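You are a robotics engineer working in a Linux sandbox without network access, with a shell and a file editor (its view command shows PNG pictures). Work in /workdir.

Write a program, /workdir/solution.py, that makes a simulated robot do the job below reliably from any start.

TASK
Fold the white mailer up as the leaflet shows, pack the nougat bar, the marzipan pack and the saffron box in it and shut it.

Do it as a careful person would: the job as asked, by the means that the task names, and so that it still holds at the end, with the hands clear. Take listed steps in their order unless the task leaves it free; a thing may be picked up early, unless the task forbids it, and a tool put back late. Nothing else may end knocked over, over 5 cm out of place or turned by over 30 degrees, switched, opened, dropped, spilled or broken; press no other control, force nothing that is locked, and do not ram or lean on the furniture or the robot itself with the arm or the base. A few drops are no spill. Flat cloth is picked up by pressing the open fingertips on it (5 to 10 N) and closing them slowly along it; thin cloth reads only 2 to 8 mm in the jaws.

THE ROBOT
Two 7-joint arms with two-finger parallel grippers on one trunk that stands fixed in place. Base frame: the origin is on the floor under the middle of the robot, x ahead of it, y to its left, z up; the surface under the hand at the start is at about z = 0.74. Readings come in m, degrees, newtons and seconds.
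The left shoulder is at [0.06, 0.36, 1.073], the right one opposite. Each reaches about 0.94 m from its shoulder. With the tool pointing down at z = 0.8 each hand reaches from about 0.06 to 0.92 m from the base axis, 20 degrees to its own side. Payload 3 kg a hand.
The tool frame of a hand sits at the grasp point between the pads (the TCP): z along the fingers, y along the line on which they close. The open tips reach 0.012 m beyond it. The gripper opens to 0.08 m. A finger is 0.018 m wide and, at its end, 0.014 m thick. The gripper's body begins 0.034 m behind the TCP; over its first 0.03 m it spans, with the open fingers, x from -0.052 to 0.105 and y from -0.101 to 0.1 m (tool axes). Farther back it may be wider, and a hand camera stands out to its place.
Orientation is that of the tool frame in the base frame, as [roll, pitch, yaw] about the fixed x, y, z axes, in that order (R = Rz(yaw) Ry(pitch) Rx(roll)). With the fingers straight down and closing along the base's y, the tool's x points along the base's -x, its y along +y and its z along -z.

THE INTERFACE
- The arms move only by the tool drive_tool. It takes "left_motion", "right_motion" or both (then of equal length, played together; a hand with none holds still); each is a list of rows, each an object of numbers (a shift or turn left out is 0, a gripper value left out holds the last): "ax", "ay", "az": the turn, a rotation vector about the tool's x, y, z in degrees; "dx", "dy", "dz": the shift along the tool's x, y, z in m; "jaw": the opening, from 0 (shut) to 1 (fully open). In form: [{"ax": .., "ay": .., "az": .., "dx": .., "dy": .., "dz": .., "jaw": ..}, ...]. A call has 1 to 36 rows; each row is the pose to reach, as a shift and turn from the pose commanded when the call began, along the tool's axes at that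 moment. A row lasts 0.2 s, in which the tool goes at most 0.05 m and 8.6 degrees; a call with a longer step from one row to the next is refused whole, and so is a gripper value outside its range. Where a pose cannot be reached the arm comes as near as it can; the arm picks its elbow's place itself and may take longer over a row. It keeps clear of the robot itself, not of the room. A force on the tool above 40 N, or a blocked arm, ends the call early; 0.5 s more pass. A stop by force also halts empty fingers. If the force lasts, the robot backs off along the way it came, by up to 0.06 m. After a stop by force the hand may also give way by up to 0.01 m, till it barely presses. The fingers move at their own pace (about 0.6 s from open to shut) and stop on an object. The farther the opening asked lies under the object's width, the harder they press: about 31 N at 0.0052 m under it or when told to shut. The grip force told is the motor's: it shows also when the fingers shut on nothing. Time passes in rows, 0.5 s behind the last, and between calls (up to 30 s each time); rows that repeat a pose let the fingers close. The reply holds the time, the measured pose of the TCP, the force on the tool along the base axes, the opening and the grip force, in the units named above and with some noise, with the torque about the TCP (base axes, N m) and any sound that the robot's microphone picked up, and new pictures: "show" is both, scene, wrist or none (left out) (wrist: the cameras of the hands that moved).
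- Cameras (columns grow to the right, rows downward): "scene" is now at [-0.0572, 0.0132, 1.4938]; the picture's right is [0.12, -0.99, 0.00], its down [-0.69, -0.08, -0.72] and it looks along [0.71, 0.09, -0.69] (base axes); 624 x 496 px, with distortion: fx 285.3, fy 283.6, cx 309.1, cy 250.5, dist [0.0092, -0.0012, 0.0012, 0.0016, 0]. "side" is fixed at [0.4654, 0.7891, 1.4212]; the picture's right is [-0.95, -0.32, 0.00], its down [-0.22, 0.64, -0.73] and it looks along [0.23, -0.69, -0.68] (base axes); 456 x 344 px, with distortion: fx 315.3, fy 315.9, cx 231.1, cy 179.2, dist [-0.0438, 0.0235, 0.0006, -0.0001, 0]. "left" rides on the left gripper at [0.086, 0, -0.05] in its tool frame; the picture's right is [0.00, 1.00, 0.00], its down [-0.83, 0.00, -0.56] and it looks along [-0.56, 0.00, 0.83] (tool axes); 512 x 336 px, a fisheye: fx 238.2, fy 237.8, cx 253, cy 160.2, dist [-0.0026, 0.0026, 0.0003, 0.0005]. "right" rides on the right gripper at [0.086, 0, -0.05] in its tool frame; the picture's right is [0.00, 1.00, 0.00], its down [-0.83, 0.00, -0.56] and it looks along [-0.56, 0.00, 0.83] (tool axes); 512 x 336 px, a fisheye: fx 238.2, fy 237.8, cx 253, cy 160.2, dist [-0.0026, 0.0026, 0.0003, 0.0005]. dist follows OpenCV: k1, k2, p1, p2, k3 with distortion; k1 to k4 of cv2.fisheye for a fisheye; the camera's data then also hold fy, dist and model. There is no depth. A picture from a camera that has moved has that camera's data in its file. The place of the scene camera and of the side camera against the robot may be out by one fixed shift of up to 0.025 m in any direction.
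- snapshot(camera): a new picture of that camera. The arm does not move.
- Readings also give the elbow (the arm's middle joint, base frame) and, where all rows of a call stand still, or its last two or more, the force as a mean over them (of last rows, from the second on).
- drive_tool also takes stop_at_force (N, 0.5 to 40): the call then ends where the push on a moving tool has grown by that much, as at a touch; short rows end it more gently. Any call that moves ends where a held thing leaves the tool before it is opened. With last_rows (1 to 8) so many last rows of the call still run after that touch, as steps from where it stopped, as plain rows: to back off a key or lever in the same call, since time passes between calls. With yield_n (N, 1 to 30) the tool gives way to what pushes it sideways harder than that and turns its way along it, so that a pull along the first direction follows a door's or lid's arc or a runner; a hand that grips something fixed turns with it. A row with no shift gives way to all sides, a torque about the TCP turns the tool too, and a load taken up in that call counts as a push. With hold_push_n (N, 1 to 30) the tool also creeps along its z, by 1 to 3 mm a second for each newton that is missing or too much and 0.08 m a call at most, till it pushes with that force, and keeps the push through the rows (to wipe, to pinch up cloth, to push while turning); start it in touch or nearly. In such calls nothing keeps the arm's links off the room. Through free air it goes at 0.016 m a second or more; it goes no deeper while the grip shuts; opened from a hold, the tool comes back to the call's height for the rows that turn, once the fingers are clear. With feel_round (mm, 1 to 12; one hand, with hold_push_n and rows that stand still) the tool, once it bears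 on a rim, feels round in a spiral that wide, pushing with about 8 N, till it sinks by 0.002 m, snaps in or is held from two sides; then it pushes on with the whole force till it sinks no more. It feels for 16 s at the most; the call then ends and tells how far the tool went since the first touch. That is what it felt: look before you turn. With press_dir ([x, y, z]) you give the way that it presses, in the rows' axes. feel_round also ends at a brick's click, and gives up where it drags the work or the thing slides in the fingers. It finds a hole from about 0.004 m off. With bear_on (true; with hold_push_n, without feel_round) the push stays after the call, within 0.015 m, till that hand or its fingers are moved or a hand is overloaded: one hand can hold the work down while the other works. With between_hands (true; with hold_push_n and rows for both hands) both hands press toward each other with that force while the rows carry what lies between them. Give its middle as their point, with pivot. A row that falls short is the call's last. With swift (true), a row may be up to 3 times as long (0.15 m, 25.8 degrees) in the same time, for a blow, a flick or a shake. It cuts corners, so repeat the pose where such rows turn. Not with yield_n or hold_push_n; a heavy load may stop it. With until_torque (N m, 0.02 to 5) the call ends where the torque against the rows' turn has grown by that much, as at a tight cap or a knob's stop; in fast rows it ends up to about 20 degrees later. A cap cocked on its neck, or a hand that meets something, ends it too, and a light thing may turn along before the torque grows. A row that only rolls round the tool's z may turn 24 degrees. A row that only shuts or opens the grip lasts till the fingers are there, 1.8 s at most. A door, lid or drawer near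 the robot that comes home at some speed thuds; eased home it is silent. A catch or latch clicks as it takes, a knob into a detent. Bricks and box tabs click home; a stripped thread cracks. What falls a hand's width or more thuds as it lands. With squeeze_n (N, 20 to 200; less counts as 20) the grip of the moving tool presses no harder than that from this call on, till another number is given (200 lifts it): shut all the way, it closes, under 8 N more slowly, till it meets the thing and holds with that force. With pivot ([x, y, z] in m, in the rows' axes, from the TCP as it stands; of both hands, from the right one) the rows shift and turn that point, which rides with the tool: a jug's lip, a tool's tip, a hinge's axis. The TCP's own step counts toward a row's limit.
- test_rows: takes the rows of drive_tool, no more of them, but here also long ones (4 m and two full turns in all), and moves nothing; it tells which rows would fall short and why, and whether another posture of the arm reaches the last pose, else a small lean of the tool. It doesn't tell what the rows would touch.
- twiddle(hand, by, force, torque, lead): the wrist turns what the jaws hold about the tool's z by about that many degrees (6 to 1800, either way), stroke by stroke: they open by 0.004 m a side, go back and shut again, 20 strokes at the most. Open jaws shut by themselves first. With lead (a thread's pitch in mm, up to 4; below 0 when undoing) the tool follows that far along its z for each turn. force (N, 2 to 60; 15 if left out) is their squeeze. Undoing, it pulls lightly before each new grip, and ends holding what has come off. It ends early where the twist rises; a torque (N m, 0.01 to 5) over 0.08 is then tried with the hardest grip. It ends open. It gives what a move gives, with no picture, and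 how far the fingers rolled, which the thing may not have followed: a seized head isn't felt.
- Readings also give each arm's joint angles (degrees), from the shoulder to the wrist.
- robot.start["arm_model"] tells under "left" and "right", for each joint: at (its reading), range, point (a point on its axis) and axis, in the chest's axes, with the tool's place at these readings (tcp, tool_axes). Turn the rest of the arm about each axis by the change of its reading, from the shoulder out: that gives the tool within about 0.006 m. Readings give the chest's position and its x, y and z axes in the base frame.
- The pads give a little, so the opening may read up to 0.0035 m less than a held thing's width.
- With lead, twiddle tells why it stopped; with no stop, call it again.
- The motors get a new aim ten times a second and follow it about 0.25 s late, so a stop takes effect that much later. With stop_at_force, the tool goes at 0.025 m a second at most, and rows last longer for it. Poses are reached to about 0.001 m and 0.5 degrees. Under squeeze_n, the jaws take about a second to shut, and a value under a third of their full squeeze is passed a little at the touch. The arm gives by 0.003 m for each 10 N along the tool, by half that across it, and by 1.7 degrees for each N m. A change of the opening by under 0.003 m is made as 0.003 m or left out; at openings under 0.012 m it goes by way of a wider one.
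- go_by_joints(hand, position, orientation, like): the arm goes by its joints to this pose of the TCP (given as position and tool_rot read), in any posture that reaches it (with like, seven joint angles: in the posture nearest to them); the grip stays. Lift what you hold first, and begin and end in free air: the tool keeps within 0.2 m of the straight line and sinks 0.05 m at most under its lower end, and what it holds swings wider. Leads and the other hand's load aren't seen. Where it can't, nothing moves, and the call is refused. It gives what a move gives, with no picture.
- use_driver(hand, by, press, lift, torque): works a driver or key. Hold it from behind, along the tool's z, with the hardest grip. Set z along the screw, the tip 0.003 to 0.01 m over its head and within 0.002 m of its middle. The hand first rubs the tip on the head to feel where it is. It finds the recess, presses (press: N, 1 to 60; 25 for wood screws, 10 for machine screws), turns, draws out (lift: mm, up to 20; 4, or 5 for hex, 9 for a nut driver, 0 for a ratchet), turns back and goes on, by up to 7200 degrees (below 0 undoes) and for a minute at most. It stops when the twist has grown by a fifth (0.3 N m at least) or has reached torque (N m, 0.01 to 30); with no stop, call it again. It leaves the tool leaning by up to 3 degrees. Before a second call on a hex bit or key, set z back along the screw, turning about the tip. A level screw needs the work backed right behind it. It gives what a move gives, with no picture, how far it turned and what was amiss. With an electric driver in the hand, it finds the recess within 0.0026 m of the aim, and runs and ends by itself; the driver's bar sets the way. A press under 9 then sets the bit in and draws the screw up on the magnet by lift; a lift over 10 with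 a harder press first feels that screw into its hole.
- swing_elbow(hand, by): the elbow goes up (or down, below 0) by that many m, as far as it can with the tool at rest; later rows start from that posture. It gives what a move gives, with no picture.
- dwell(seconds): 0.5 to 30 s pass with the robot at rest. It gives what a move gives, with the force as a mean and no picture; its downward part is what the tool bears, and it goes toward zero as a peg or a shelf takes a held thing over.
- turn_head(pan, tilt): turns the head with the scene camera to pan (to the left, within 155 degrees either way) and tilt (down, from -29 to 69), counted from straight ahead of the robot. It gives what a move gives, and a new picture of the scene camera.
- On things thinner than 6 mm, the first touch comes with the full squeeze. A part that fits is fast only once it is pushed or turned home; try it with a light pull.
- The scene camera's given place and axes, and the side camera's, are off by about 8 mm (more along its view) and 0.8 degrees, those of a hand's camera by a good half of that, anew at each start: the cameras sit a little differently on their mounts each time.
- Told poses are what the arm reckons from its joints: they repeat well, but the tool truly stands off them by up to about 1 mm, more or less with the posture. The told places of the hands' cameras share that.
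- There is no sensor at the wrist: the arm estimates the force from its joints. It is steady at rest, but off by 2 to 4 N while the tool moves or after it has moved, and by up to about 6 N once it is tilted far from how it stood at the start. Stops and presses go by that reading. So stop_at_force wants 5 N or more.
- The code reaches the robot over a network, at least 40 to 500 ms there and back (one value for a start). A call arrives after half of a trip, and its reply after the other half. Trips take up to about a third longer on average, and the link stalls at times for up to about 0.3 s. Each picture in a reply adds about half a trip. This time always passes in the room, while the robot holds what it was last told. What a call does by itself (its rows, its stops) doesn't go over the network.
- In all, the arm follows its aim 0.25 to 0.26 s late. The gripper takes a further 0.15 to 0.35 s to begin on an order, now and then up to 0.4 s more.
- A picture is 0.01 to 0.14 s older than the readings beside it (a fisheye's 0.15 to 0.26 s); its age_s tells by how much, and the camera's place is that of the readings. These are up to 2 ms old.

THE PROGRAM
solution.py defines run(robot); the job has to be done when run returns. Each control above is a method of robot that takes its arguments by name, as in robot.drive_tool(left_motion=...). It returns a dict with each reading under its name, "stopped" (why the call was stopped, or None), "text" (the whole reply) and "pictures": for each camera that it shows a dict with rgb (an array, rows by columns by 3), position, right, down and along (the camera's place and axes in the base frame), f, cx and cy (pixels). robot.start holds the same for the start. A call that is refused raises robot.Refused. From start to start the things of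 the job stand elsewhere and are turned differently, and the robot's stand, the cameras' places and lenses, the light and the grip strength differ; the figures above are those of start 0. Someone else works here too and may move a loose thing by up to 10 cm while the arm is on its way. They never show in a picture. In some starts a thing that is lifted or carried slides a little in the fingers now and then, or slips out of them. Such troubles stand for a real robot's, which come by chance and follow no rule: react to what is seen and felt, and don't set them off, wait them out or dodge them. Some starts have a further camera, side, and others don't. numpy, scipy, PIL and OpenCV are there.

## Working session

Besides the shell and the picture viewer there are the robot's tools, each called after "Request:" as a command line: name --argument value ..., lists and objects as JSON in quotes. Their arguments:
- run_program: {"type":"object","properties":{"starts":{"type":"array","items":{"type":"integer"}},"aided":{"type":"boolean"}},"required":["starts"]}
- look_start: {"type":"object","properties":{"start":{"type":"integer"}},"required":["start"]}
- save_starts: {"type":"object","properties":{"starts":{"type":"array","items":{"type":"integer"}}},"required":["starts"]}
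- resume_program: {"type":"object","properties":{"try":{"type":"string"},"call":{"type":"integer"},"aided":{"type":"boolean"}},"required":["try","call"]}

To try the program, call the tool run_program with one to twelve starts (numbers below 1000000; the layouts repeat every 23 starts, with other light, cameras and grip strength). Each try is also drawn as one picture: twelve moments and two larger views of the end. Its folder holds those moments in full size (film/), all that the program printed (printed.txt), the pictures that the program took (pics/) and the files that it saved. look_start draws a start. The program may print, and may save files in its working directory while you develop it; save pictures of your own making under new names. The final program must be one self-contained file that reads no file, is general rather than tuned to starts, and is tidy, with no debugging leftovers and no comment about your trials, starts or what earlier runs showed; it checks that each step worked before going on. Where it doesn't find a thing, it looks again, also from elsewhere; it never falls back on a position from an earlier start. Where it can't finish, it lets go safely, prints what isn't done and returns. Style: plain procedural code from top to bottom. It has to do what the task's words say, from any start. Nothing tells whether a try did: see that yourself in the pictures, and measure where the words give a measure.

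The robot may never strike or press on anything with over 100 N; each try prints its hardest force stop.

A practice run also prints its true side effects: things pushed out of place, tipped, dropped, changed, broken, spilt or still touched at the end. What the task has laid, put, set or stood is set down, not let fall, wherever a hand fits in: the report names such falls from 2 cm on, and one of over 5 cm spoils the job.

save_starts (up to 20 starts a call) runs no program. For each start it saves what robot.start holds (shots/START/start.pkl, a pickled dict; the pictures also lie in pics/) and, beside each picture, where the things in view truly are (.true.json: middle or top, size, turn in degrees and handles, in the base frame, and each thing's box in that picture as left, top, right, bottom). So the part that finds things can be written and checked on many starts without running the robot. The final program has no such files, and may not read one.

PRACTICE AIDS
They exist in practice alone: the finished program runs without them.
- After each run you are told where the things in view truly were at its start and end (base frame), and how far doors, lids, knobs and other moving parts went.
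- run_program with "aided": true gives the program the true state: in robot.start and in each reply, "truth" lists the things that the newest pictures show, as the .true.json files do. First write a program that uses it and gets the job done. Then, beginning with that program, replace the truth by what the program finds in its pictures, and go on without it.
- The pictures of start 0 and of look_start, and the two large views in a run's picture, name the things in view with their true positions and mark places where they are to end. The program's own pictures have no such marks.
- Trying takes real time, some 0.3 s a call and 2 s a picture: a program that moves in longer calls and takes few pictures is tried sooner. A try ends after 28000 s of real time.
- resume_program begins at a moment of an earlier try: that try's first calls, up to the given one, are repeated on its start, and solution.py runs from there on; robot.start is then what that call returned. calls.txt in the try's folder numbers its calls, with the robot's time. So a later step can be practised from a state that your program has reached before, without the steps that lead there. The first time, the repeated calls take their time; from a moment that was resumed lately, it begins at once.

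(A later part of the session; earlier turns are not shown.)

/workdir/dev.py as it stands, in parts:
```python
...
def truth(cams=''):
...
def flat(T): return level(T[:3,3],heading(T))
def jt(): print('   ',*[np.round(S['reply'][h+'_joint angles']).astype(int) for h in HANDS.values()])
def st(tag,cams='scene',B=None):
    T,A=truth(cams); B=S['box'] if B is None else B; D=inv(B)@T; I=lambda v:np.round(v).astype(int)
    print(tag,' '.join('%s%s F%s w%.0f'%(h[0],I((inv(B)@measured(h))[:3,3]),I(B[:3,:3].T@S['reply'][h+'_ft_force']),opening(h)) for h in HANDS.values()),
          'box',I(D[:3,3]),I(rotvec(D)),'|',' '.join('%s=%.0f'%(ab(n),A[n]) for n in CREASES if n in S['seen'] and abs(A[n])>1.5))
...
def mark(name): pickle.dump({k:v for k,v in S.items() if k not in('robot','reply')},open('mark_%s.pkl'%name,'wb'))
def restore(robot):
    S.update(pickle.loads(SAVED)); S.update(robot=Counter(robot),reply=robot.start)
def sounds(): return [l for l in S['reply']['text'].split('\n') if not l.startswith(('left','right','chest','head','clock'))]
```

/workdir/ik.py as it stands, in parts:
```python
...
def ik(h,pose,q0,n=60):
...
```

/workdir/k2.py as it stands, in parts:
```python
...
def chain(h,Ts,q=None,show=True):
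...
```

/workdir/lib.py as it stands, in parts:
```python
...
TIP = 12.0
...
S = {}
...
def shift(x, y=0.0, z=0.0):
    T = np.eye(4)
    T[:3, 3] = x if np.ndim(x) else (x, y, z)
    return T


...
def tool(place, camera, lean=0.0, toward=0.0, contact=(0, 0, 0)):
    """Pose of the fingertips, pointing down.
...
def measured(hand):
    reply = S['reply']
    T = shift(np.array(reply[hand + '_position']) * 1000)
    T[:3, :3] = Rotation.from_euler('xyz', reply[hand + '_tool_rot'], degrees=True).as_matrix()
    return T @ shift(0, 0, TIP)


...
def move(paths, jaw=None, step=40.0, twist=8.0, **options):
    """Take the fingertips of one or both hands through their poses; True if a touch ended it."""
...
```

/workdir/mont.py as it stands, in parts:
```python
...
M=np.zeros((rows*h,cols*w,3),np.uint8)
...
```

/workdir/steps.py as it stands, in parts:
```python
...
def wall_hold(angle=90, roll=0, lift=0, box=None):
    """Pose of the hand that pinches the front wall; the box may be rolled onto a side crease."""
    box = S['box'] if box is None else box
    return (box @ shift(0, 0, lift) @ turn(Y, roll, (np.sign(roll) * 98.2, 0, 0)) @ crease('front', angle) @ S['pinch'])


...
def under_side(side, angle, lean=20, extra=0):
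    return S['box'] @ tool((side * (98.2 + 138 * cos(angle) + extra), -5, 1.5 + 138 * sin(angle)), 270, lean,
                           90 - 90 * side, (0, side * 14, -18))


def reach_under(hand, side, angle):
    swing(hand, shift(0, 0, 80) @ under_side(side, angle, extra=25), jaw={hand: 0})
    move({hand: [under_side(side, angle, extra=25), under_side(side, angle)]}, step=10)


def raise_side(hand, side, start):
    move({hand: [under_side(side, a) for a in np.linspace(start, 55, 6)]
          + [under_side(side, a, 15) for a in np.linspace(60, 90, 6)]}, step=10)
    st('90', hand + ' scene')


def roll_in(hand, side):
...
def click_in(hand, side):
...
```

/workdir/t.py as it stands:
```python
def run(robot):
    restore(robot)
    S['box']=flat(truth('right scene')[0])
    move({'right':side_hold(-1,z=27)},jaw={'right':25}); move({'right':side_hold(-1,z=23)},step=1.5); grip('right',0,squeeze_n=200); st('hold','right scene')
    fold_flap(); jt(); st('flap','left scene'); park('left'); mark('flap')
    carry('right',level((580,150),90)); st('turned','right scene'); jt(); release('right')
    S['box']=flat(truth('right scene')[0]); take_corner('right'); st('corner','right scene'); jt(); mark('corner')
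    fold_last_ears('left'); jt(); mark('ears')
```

```bash
cd /workdir; cat col.py; cat k2.py; cat ik.py; cat rect.py; cat mont.py; ./mk t.py 064 ears; ls runs/064*/ runs/064*/pics | head -70
```

```text
import numpy as np,cv2
exec(open('lib.py').read()); exec(open('steps.py').read())
np.set_printoptions(precision=1,suppress=True,linewidth=200,legacy="1.25")
PTS={}
for n,(_,_,_,o) in PANELS.items():
    o=np.array(o,np.float32); g=np.mgrid[o[:,0].min():o[:,0].max():4,o[:,1].min():o[:,1].max():4].reshape(2,-1).T
    g=[p for p in g if cv2.pointPolygonTest(o,tuple(map(float,p)),False)>0]
    for a,b in zip(o,np.roll(o,-1,0)): g+=list(np.linspace(a,b,int(np.linalg.norm(a-b)/2)+2))
    PTS[n]=np.c_[np.array(g),np.full(len(g),1.5)]
def parts(w):
    P={'body':[(-31,31,-101,101,-112,-46)],'block':[(-52,-31,-35,35,-102,-60)],'cam':[(31,105,-22,22,-85,-46)],'wrist':[(-44,44,-44,44,-260,-112)],'tip':[],'finger':[]}
    for s in(-1,1):
        for k,(x,a,b,z0,z1) in(('tip',(9,0,14,-18,0)),('finger',(10,2,16,-25,-18)),('finger',(10.5,8,28,-46,-25))):
            y=sorted((s*(w/2+a),s*(w/2+b))); P[k].append((-x,x,y[0],y[1],z0,z1))
    return P
def dist(p,b):
    b=np.array(b).reshape(3,2); q=np.abs(p-b.mean(1))-(b[:,1]-b[:,0])/2
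    return (np.linalg.norm(np.maximum(q,0),axis=1)+np.minimum(q.max(1),0)).min()
def angs(**k):
    A={n:0. for n in CREASES}
    for n in CREASES:
        a={'front':'FW','back':'BW','lid':'L','flap':'TF'}[n] if isinstance(n,str) else 'lr'[n[1]>0]+''.join(w[0] for w in n[0].split()).upper()
        A[n]=k.get(a,0.)
    return A
def gap(T,w,A,names=None,which=None,floor=np.eye(4)):
    F=panel_frames(floor,A); out=[]
    for n in names or PANELS:
        p=apply(inv(T)@F[n],PTS[n])
        for k,bs in parts(w).items():
            if which is None or k in which: out.append((round(min(dist(p,b) for b in bs)-1.5,1),k,n))
    return sorted(out,key=lambda t:t[0])
def low(T,w):
    return min((round(apply(T,[(x,y,z) for x in b[:2] for y in b[2:4] for z in b[4:]])[:,2].min(),1),k) for k,bs in parts(w).items() for b in bs)
def fine(Ts,step=3):
    o=[Ts[0]]
    for a,b in zip(Ts,Ts[1:]):
        n=int(max(np.linalg.norm(a[:3,3]-b[:3,3])/step,np.linalg.norm(rotvec(inv(a)@b))/3))+1; o+=[between(a,b,(i+1)/n) for i in range(n)]
    return o
def pushed(Ts,w,A,name,sign=1):
    """angles that a panel takes as the hand passes through Ts"""
    A=dict(A); out=[]; A0=A[name]
    for a,b in zip(Ts,Ts[1:]):
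        for T in fine([a,b]):
            A[name]=sign*max(sign*A[name]-3,sign*A0)
            while gap(T,w,A,[name])[0][0]<0 and abs(A[name])<200: A[name]+=sign
        out.append(A[name])
    return np.array(out)
def show(Ts,w,As,skip=()):
    for T,A in zip(Ts,As): print(T[:3,3],low(T,w),[g for g in gap(T,w,A) if g[2] not in skip][:3])
import numpy as np, ik
exec(open('lib.py').read())
def wr(h,T):
    n=-T[:3,2]; r=T[:3,3]+222*n-np.array([60,360 if h=='left' else -360,1073]); a=r@n
    return np.hypot(a,np.sqrt(r@r-a*a)-88)
def chain(h,Ts,q=None,show=True):
    q=np.array(q if q is not None else ik.M[h]['at'],float); p,R=ik.fk(h,q); A=np.eye(4); A[:3,:3]=R; A[:3,3]=p*1000; A=A@shift(0,0,12); worst=0
    for T in Ts:
        n=int(max(np.linalg.norm(T[:3,3]-A[:3,3])/80,np.linalg.norm(rotvec(inv(A)@T))/15))+1
        for i in range(n):
            P=between(A,T,(i+1)/n)@shift(0,0,-12); q,e=ik.ik(h,(P[:3,3]/1000,P[:3,:3]),q,20 if i<n-1 else 40)
        A=T; worst=max(worst,e)
        if show: print(h,np.round(q).astype(int),'err %.1f reach %.0f'%(e,wr(h,T)),'wrist',np.round(ik.fk(h,q,True)[2][4],2),'cam az %.0f'%heading(T))
    return q,worst
if __name__=='__main__':
  GA=tool((41,-97,1.5),0,90,-90)
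  GB=shift(-105,193,1.5)@tool((0,0,0),-135,90,135); print(np.round(GB,2))
  for yaw in(-45,-20):
    B=level((530,80),yaw); PA=[];PB=[]
    for hh,e,F,b,L in((70,28,54,6,-2),(30,14,60,70,-20),(0,0,60,110,-55),(0,0,60,150,-90),(0,0,60,85,-43)):
        A={n:0 for n in CREASES}; A.update(front=F,back=b,lid=L); Fr=panel_frames(B@shift(0,0,hh)@turn(X,e,(0,-56.5,1.5)),A)
        PA.append(Fr['front']@GA); PB.append(Fr['wing',-1]@GB)
    chain('right',PA); chain('left',[tool((450,400,1000),90)]+PB)
import pickle,numpy as np
from scipy.spatial.transform import Rotation as Rot
from scipy.optimize import least_squares
ST=pickle.load(open('/workdir/shots/2/start.pkl','rb')); M=ST['arm_model']; C=np.array([0,0,1.073])
def rod(a,t):
    K=np.array([[0,-a[2],a[1]],[a[2],0,-a[0]],[-a[1],a[0],0]]); return np.eye(3)+np.sin(t)*K+(1-np.cos(t))*K@K
def fk(h,q,pts=False):
    m=M[h]; R=np.eye(3); t=np.zeros(3); P=[];A=[]
    for i in range(7):
        p=np.array(m['point'][i]); a=np.array(m['axis'][i]); a=a/np.linalg.norm(a)
        P.append(R@p+t+C); A.append(R@a)
        r=rod(a,np.radians(q[i]-m['at'][i])); t=t+R@(p-r@p); R=R@r
    out=R@np.array(m['tcp'])+t+C, R@np.array(m['tool_axes']).T
    return out+(np.array(P),np.array(A)) if pts else out
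def ik(h,pose,q0,n=60):
    lo,hi=np.array(M[h]['range']).T; q=np.array(q0,float); mid=(lo+hi)/2; half=(hi-lo)/2
    for it in range(n):
        p,R,P,A=fk(h,q,True)
        e=np.r_[pose[0]-p,0.2*Rot.from_matrix(pose[1]@R.T).as_rotvec()]
        J=np.vstack([np.cross(A,p-P).T,0.2*A.T])
        x=(q-mid)/half; g=-0.5*x**9; g[2]-=0.1*x[2]
        Ji=J.T@np.linalg.inv(J@J.T+1e-4*np.eye(6))
        d=Ji@e+((np.eye(7)-Ji@J)@g if it<n-8 else 0)
        d*=min(1,0.3/np.abs(d).max()); q=np.clip(q+np.degrees(d),lo,hi)
    return q,np.linalg.norm(e)*1000
def chain(h,poses,q0=None,show=True):
    from base import lerp,nsteps
    q=np.array(q0 if q0 is not None else M[h]['at'],float); a=fk(h,q); worst=0
    for b in poses:
        n=nsteps(a,b,0.08,15)
        for i in range(n): q,e=ik(h,lerp(a,b,(i+1)/n),q,20 if i<n-1 else 40)
        a=b; worst=max(worst,e)
        if show: print(h,np.round(q).astype(int),'err %.1f'%e,'elbow',np.round(fk(h,q,True)[2][3],2),'wrist',np.round(fk(h,q,True)[2][4],2))
    return q,worst
import json,cv2,numpy as np
def load(f):
    c=json.load(open(f[:-4]+'.json')); c['rgb']=cv2.imread(f)[:,:,::-1].copy(); return c
def project(c,P):
    P=np.asarray(P,float)-np.array(c['position'])
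    x=P@np.array(c['right']);y=P@np.array(c['down']);z=P@np.array(c['along'])
    k=c.get('dist',[0]*5)
    if c.get('model')=='fisheye':
        r=np.hypot(x,y)+1e-12;t=np.arctan2(r,z);td=t*(1+k[0]*t**2+k[1]*t**4+k[2]*t**6+k[3]*t**8)
        a,b=x/r*td,y/r*td
    else:
        x=x/z;y=y/z;r2=x*x+y*y;g=1+k[0]*r2+k[1]*r2**2+k[4]*r2**3
        a=x*g+2*k[2]*x*y+k[3]*(r2+2*x*x);b=y*g+k[2]*(r2+2*y*y)+2*k[3]*x*y
    return np.stack([c['cx']+c['f']*a,c['cy']+c.get('fy',c['f'])*b],-1)
def rectify(c,o,yaw,us,vs,z):
    U,V=np.meshgrid(us,vs);y=np.radians(yaw)
    P=np.stack([o[0]+U*np.cos(y)-V*np.sin(y),o[1]+U*np.sin(y)+V*np.cos(y),U*0+z],-1)
    q=project(c,P).astype(np.float32)
    return cv2.remap(c['rgb'],q[...,0],q[...,1],cv2.INTER_CUBIC)
if __name__=='__main__':
    c=load('runs/003_start0/pics/010_left.png')
    us=np.arange(-0.26,0.26,0.0003);vs=np.arange(0.31,-0.15,-0.0003)
    im=rectify(c,(0.637,0.217),-8.7,us,vs,0.743)[:,:,::-1].copy()
    for u in np.arange(-0.25,0.26,0.05):
        x=int(round((u+0.26)/0.0003));cv2.line(im,(x,0),(x,2000),(255,0,0),1);cv2.putText(im,'%.2f'%u,(x+2,14),0,0.5,(255,255,255))
    for v in np.arange(-0.1,0.31,0.05):
        x=int(round((0.31-v)/0.0003));cv2.line(im,(0,x),(2000,x),(255,0,0),1);cv2.putText(im,'%.2f'%v,(2,x-2),0,0.5,(255,255,255))
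    cv2.imwrite('m.png',im)
import sys,cv2,numpy as np
# mont.py out cols scale rot files...
out,cols,sc,rot=sys.argv[1],int(sys.argv[2]),float(sys.argv[3]),int(sys.argv[4])
ims=[]
for f in sys.argv[5:]:
    i=cv2.imread(f)
    if rot and ('left' in f.split('/')[-1] or 'right' in f.split('/')[-1]): i=i[::-1,::-1]
    i=cv2.resize(i,None,fx=sc,fy=sc,interpolation=cv2.INTER_CUBIC if sc>1 else cv2.INTER_AREA)
    cv2.putText(i,f.split('/')[-1][:-4],(4,14),0,0.5,(0,255,255),1)
    ims.append(i)
h=max(i.shape[0] for i in ims); w=max(i.shape[1] for i in ims)
rows=(len(ims)+cols-1)//cols
M=np.zeros((rows*h,cols*w,3),np.uint8)
for k,i in enumerate(ims): M[k//cols*h:k//cols*h+i.shape[0],k%cols*w:k%cols*w+i.shape[1]]=i
cv2.imwrite(out,M)
064_start2 call 236
runs/064_start2/:
calls.txt
film
film.png
mark_corner.pkl
mark_ears.pkl
mark_flap.pkl
pics
printed.txt
solution.py

runs/064_start2/pics:
220_scene.json
220_scene.png
221_right.json
221_right.png
222_scene.json
222_scene.png
226_right.json
226_right.png
227_scene.json
227_scene.png
228_left.json
228_left.png
229_scene.json
229_scene.png
231_left.json
231_left.png
232_scene.json
232_scene.png
234_left.json
234_left.png
235_scene.json
235_scene.png
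237_left.json
237_left.png
238_scene.json
238_scene.png
240_left.json
240_left.png
241_scene.json
241_scene.png
244_left.json
244_left.png
245_scene.json
245_scene.png
250_right.json
250_right.png
251_scene.json
251_scene.png
254_right.json
254_right.png
255_scene.json
255_scene.png
259_right.json
259_right.png
260_scene.json
260_scene.png
264_left.json
264_left.png
265_scene.json
265_scene.png
268_left.json
268_left.png
269_scene.json
269_scene.png
271_left.json
271_left.png
272_scene.json
272_scene.png
```

View /workdir/start0/pics/000_scene.png

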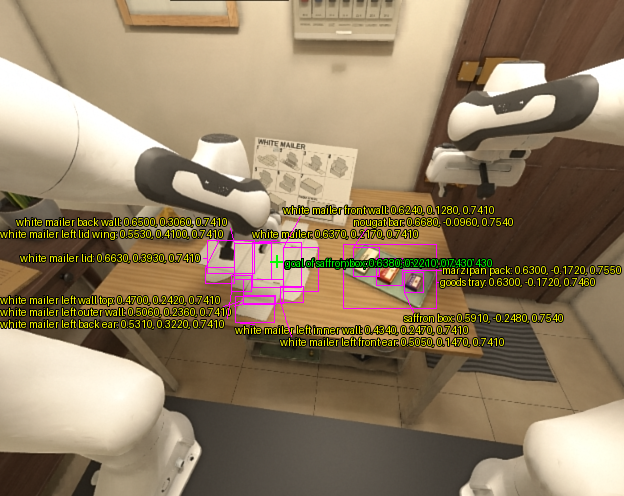

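```bash
cd /workdir && ls runs/064_start2/film && python3 mont.py m.png 2 1.3 1 runs/064_start2/pics/272_scene.png runs/064_start2/pics/271_left.png && cat runs/064_start2/printed.txt | cut -c1-260 | tail -20
```

```text
00_202s.png
01_227s.png
02_230s.png
03_234s.png
04_237s.png
05_240s.png
06_246s.png
07_249s.png
08_261s.png
09_281s.png
10_291s.png
11_295s.png
hold l[ 44  85 210] F[-2  1 -2] w3 r[-95  -4  25] F[1 0 4] w9 box [0 0 1] [0 0 0] | FW=88 BW=91 L=-14 TF=3 lFE=90 lO=90 lT=82 lI=98
(-50, 10) l[ 45 165 164] F[-3  0  0] w3 r[-95  -4  24] F[3 1 1] w9 box [0 0 0] [0 0 0] | FW=88 BW=88 L=-48 TF=8 lFE=90 lO=90 lT=82 lI=98 rFE=-20
(-105, 58) l[ 45 191  63] F[2 2 4] w3 r[-96  -5  24] F[ 0 -2  3] w9 box [-1 -1  0] [0 0 0] | FW=88 BW=87 L=-102 TF=56 lFE=90 lO=90 lT=82 lI=98 rFE=-20
(-112, 108) l[ 45 163  61] F[0 3 0] w3 r[-96  -5  24] F[ 0 -2  2] w9 box [-1 -1  0] [0 0 0] | FW=88 BW=87 L=-109 TF=107 lFE=90 lO=90 lT=82 lI=98
(-55, 55) l[ 45 150 164] F[-2  2 -2] w3 r[-95  -5  24] F[ 1 -1  1] w9 box [ 0 -1  0] [0 0 0] | FW=88 BW=88 L=-54 TF=55 lFE=90 lO=90 lT=82 lI=98
    [ 33  27 -17  96   9  69  -2] [ 23  36  20 119 -25  28 -14]
flap l[ 54 150 213] F[ 0  1 -1] w30 r[-96  -5  24] F[-1 -2  3] w9 box [-1 -1  0] [0 0 0] | FW=88 BW=88 L=-54 TF=54 lFE=90 lO=90 lT=82 lI=98
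turned l[274 100 271] F[-1  1 -2] w30 r[-95  -4  24] F[-1  1  2] w9 box [ 0 -2  0] [ 0  0 -1] | FW=88 BW=88 L=-54 TF=54 lFE=90 lO=90 lT=82 lI=98 rFE=-20
    [ 20 -20 -28 145 -12  53  46] [   7   53   36   95  -41   45 -118]
corner l[273 101 271] F[1 1 0] w30 r[-63 -58  45] F[0 0 0] w3 box [0 0 0] [0 0 0] | FW=88 BW=88 L=-54 lFE=90 lO=90 lT=82 lI=97 rFE=-20
    [ 20 -20 -28 145 -12  53  46] [  8  55  32  90 -10  31 -56]
back ear l[69 42 42] F[ 0 -1 -1] w0 r[-62 -57  45] F[ 0  2 -1] w3 box [0 1 1] [1 0 0] | FW=88 BW=89 L=-55 lFE=90 lBE=90 lO=90 lT=82 lI=97 rBE=172
front ear l[ 68 -43  42] F[ 0  3 -2] w0 r[-62 -57  45] F[ 1 -1  0] w3 box [ 1 -1  0] [ 0  0 -1] | FW=88 BW=89 lFE=90 lO=90 lT=82 lI=97 rFE=172 rBE=88
ears l[260 -10 131] F[0 0 0] w0 r[-62 -57  44] F[ 0  1 -1] w3 box [1 0 0] [0 0 0] | FW=88 BW=89 lFE=90 lBE=90 lO=90 lT=82 lI=97 rFE=88
    [ 104  -41 -111  127  -41   46 -162] [  8  55  32  90 -10  31 -56]
```

View /workdir/m.png

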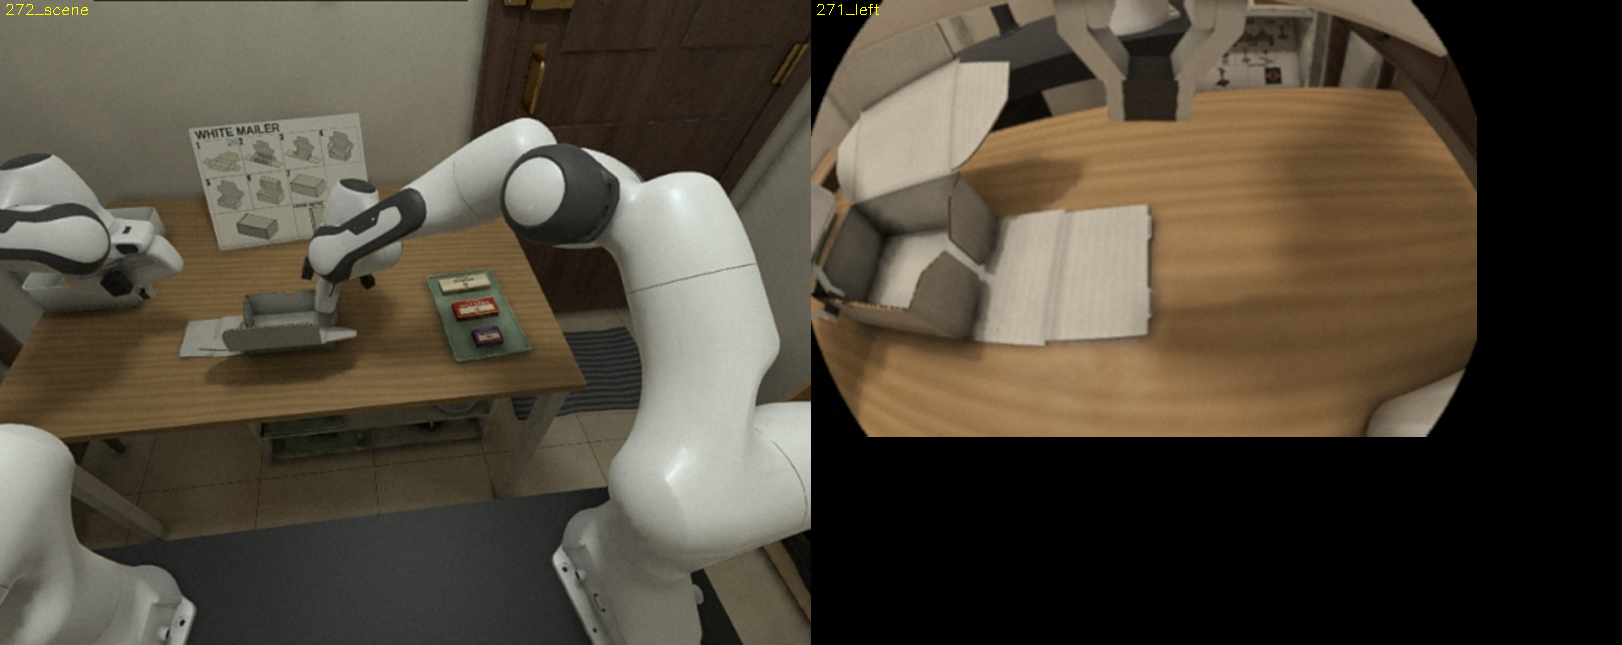

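```bash
cd /workdir && cat >> steps.py <<'EOF'


def travel(hand, goal):
    """Go through free air by the joints, ending with the elbow up."""
    tcp = goal @ shift(0, 0, -TIP)
    S['reply'] = S['robot'].go_by_joints(
        hand=hand, position=[float(a) for a in tcp[:3, 3] / 1000],
        orientation=[float(a) for a in Rotation.from_matrix(tcp[:3, :3]).as_euler('xyz', degrees=True)],
        like=[0, 15, 0, 120, 0, 55, 0])
    S[hand] = measured(hand)
EOF
cat > t.py <<'EOF'
def run(robot):
    restore(robot)
    move({'left':shift(0,0,60)@S['left']})
    travel('left',shift(0,0,110)@under_side(1,20,extra=25)); jt(); print(sounds()); print(S['left'][:3,3],(shift(0,0,110)@under_side(1,20,extra=25))[:3,3])
    S['box']=flat(truth('left scene')[0])
    move({'right':wall_hold(88,roll=-10)},twist=3); st('rolled','left scene')
    reach_under('left',1,21); st('under','left scene'); jt()
    move({'right':wall_hold(88,lift=-1)},twist=3); st('back','left scene')
    raise_side('left',1,21); jt(); mark('raised')
    roll_in('left',1); jt()
    click_in('left',1); mark('clicked')
EOF
./mk t.py 064 ears
```

```text
064_start2 call 236
```

Request:
resume_program --try "064_start2" --call 236 --aided true

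```text
start 2: the program ran to its end; ended at 335 s after 39 calls; force stops 0; side effects: parcel front is still touched; parcel right side is still touched; parcel right roll is still touched; picture: runs/065_start2/film.png
truly, at the start (base frame, m): white mailer middle [0.589, 0.194, 0.741], turned -89.0 degrees; nougat bar middle [0.673, -0.262, 0.754], turned -85.0 degrees; white mailer inside top [0.593, 0.194, 0.743], turned -89.0 degrees; marzipan pack middle [0.588, -0.269, 0.755], turned -85.0 degrees; saffron box middle [0.503, -0.277, 0.754], turned -85.0 degrees; goods tray middle [0.588, -0.269, 0.746], turned -85.0 degrees; white mailer front wall middle [0.5, 0.192, 0.741], turned to 0.0 degrees (shut 90.0, open 0.0); white mailer right outer wall middle [0.592, 0.062, 0.741], turned to -0.0 degrees (shut 90.0, open 0.0); white mailer right front ear middle [0.503, 0.072, 0.741], turned to -0.0 degrees (shut 90.0, open 0.0); white mailer back wall middle [0.68, 0.196, 0.741], turned to -0.0 degrees (shut 90.0, open 0.0); white mailer right wall top middle [0.593, 0.026, 0.741], turned to 0.0 degrees (shut 90.0, open 0.0); white mailer right back ear middle [0.681, 0.076, 0.741], turned to 0.0 degrees (shut 90.0, open 0.0); white mailer left outer wall middle [0.587, 0.326, 0.741], turned to -0.0 degrees (shut 90.0, open 0.0); white mailer left front ear middle [0.498, 0.313, 0.741], turned to -0.0 degrees (shut 90.0, open 0.0); white mailer right inner wall middle [0.594, -0.011, 0.741], turned to 0.0 degrees (shut 90.0, open 0.0); white mailer left back ear middle [0.676, 0.316, 0.741], turned to 0.0 degrees (shut 90.0, open 0.0)
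truly, at the end (base frame, m): white mailer middle [0.581, 0.152, 0.741], turned 90.0 degrees; nougat bar middle [0.673, -0.262, 0.754], turned -85.0 degrees; white mailer inside top [0.577, 0.152, 0.743], turned 90.0 degrees; marzipan pack middle [0.588, -0.269, 0.755], turned -85.0 degrees; saffron box middle [0.503, -0.277, 0.754], turned -85.0 degrees; white mailer right inner wall middle [0.582, 0.243, 0.776], turned to 90.5 degrees (shut 90.0, open 0.0); white mailer right outer wall middle [0.582, 0.25, 0.775], turned to 89.8 degrees (shut 90.0, open 0.0); white mailer right front ear middle [0.614, 0.246, 0.774], turned to 89.5 degrees (shut 90.0, open 0.0); white mailer right wall top middle [0.582, 0.246, 0.809], turned to 89.9 degrees (shut 90.0, open 0.0); white mailer right back ear middle [0.55, 0.247, 0.774], turned to 89.5 degrees (shut 90.0, open 0.0); white mailer left front ear middle [0.613, 0.056, 0.774], turned to 89.5 degrees (shut 90.0, open 0.0); white mailer left wall top middle [0.58, 0.056, 0.809], turned to 82.1 degrees (shut 90.0, open 0.0); white mailer left inner wall middle [0.58, 0.06, 0.776], turned to 97.2 degrees (shut 90.0, open 0.0); white mailer left outer wall middle [0.58, 0.053, 0.775], turned to 89.6 degrees (shut 90.0, open 0.0); white mailer front wall middle [0.638, 0.151, 0.775], turned to 88.5 degrees (shut 90.0, open 0.0); white mailer left back ear middle [0.549, 0.057, 0.774], turned to 89.5 degrees (shut 90.0, open 0.0)
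truly, parts that move: white mailer front wall turns from 90 (shut) to 0 (open) degrees: 0 at the start, 0 to 88.5 on the way, 88.5 at the end; white mailer right outer wall turns from 90 (shut) to 0 (open) degrees: -0 at the start, -0 to 90.3 on the way, 89.8 at the end; white mailer right front ear turns from 90 (shut) to 0 (open) degrees: -0 at the start, -19.8 to 172 on the way, 89.5 at the end; white mailer back wall turns from 90 (shut) to 0 (open) degrees: -0 at the start, -0 to 90.8 on the way, 89 at the end; white mailer right wall top turns from 90 (shut) to 0 (open) degrees: 0 at the start, 0 to 98.3 on the way, 89.9 at the end; white mailer right back ear turns from 90 (shut) to 0 (open) degrees: 0 at the start, 0 to 172 on the way, 89.5 at the end; white mailer left outer wall turns from 90 (shut) to 0 (open) degrees: -0 at the start, -0 to 89.8 on the way, 89.6 at the end; white mailer left front ear turns from 90 (shut) to 0 (open) degrees: -0 at the start, -0 to 89.5 on the way, 89.5 at the end
    [ -89   80   85  124  -66   70 -151] [  8  55  32  90 -10  31 -56]
[]
[586.3 410.7 877.3] [586.6 410.7 877. ]
rolled l[259  -4 137] F[1 0 0] w0 r[-71 -57  50] F[ 0  0 -1] w3 box [-2  0 17] [  0 -10   0] | FW=88 BW=89 lFE=90 lBE=90 lO=90 lT=82 lI=97 rFE=88
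under l[236  -5  29] F[ 5 -1 -2] w0 r[-73 -58  49] F[-4  1 -2] w3 box [-6 -1 13] [ 0 -8  0] | FW=88 BW=89 lFE=90 lO=90 lT=82 lI=97 rFE=88 rBE=88 rO=4 rT=3 rI=3
    [ -82   81   72  122  -74   58 -150] [ -1  58  40  96  -6  24 -64]
back l[235  -5  29] F[ 3  1 -1] w0 r[-63 -58  46] F[-4  1  1] w3 box [-1  0  0] [0 0 0] | FW=88 BW=89 lFE=90 lBE=90 lO=90 lT=82 lI=97 rFE=88 rO=12 rT=8 rI=8
90 l[108  -5 118] F[3 1 0] w0 r[-63 -57  45] F[-2  0  1] w3 box [0 0 0] [0 0 0] | FW=88 lFE=90 lO=90 lT=82 lI=97 rFE=89 rBE=89 rO=88 rT=6 rI=6
    [ -71   73   81  126  -71   62 -132] [  8  55  32  91 -10  30 -56]
down l[89 -6 30] F[0 2 1] w50 r[-62 -57  45] F[ 3 -1  1] w3 box [0 0 0] [0 0 0] | FW=88 lFE=90 lBE=90 lO=90 lT=82 lI=97 rFE=89 rBE=89 rO=89 rT=98 rI=47
    [ -56   71   70  121  -83   64 -120] [  8  55  32  91 -10  30 -56]
squeeze l[93 -5 30] F[-3  0  3] w20 r[-60 -57  45] F[4 0 2] w3 box [3 0 1] [ 0 -1 -1] | FW=88 lFE=90 lBE=90 lO=90 lT=82 lI=97 rFE=89 rBE=89 rO=89 rT=86 rI=80
rock l[95 -5 29] F[0 3 4] w10 r[-62 -57  45] F[0 1 1] w3 box [0 0 0] [0 0 0] | FW=88 lFE=90 lBE=90 lO=90 lT=82 lI=97 rFE=90 rBE=90 rO=90 rT=69 rI=110
[]
press l[95 -6 26] F[ 5  4 30] w10 r[-62 -57  45] F[ 0 -1  0] w3 box [0 0 0] [0 0 0] | FW=88 lFE=90 lBE=90 lO=90 lT=82 lI=97 rFE=90 rBE=90 rO=90 rT=69 rI=110
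squeeze l[96 -5 28] F[ 2  0 -2] w9 r[-62 -57  45] F[1 0 2] w3 box [0 0 0] [0 0 0] | FW=88 lFE=90 lBE=90 lO=90 lT=82 lI=97 rFE=90 rBE=90 rO=90 rT=71 rI=109
['heard: click, click']
press l[95 -5 24] F[ 6  6 24] w10 r[-62 -57  45] F[ 0 -1  0] w3 box [0 0 0] [0 0 0] | FW=88 lFE=90 lBE=90 lO=90 lT=82 lI=97 rFE=90 rBE=90 rO=90 rT=90 rI=90
```

```bash
cd /workdir && python3 -c "
import ik,numpy as np
for h in('left','right'):
    print(h,np.round(ik.M[h]['range']).tolist(),np.round(ik.M[h]['at']))
from k2 import *
for az in (180,135,90,45,20,0,-20):
    print(az,end=' '); chain('left',[tool((580,380,900),max(az,90)),tool((586,411,877),az,20,90)][1:] if az>=90 else [tool((586,411,877),az,20,90)], q=chain('left',[tool((580,380,900),90)],show=False)[0])
print(np.round(ik.M['left']['point'],3),np.round(ik.M['left']['axis'],2))
"; python3 mont.py m.png 3 0.9 1 $(ls runs/065_start2/pics/*.png | tail -6)
```

```text
left [[-164.0, 164.0], [-99.0, 99.0], [-164.0, 164.0], [6.0, 174.0], [-164.0, 164.0], [-33.0, 179.0], [-209.0, 119.0]] [ 17.   1.   4. 120.  -0.  59.  21.]
right [[-164.0, 164.0], [-99.0, 99.0], [-164.0, 164.0], [6.0, 174.0], [-164.0, 164.0], [-33.0, 179.0], [-209.0, 119.0]] [  6. -19.   5. 144.   2.  55.   9.]
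180 left [ -8  15  -2 128  30  45 -33] err 0.0 reach 454 wrist [0.51 0.44 1.1 ] cam az 180
135 left [ -9  15  -1 128  29  45 -78] err 0.0 reach 454 wrist [0.51 0.44 1.1 ] cam az 137
90 left [ -11   15    1  128   29   44 -122] err 0.0 reach 454 wrist [0.51 0.44 1.1 ] cam az 90
45 left [ -18   15    8  128   26   43 -165] err 0.0 reach 454 wrist [0.51 0.44 1.1 ] cam az 43
20 left [ -41   17   31  129   16   41 -184] err 0.0 reach 454 wrist [0.51 0.45 1.09] cam az 19
0 left [ -78   39   68  128  -24   43 -176] err 0.0 reach 454 wrist [0.5  0.49 1.08] cam az -0
-20 left [ -87   63   79  125  -52   57 -177] err 0.0 reach 454 wrist [0.5  0.52 1.07] cam az -19
[[0.06  0.36  0.   ]
 [0.06  0.36  0.   ]
 [0.066 0.358 0.316]
 [0.143 0.328 0.314]
 [0.489 0.193 0.186]
 [0.489 0.193 0.186]
 [0.571 0.161 0.08 ]] [[ 0.    0.   -1.  ]
 [ 0.3   0.96  0.  ]
 [-0.02  0.01 -1.  ]
 [ 0.36  0.93 -0.  ]
 [-0.8   0.31  0.52]
 [ 0.36  0.93  0.  ]
 [-0.   -0.    1.  ]]
```

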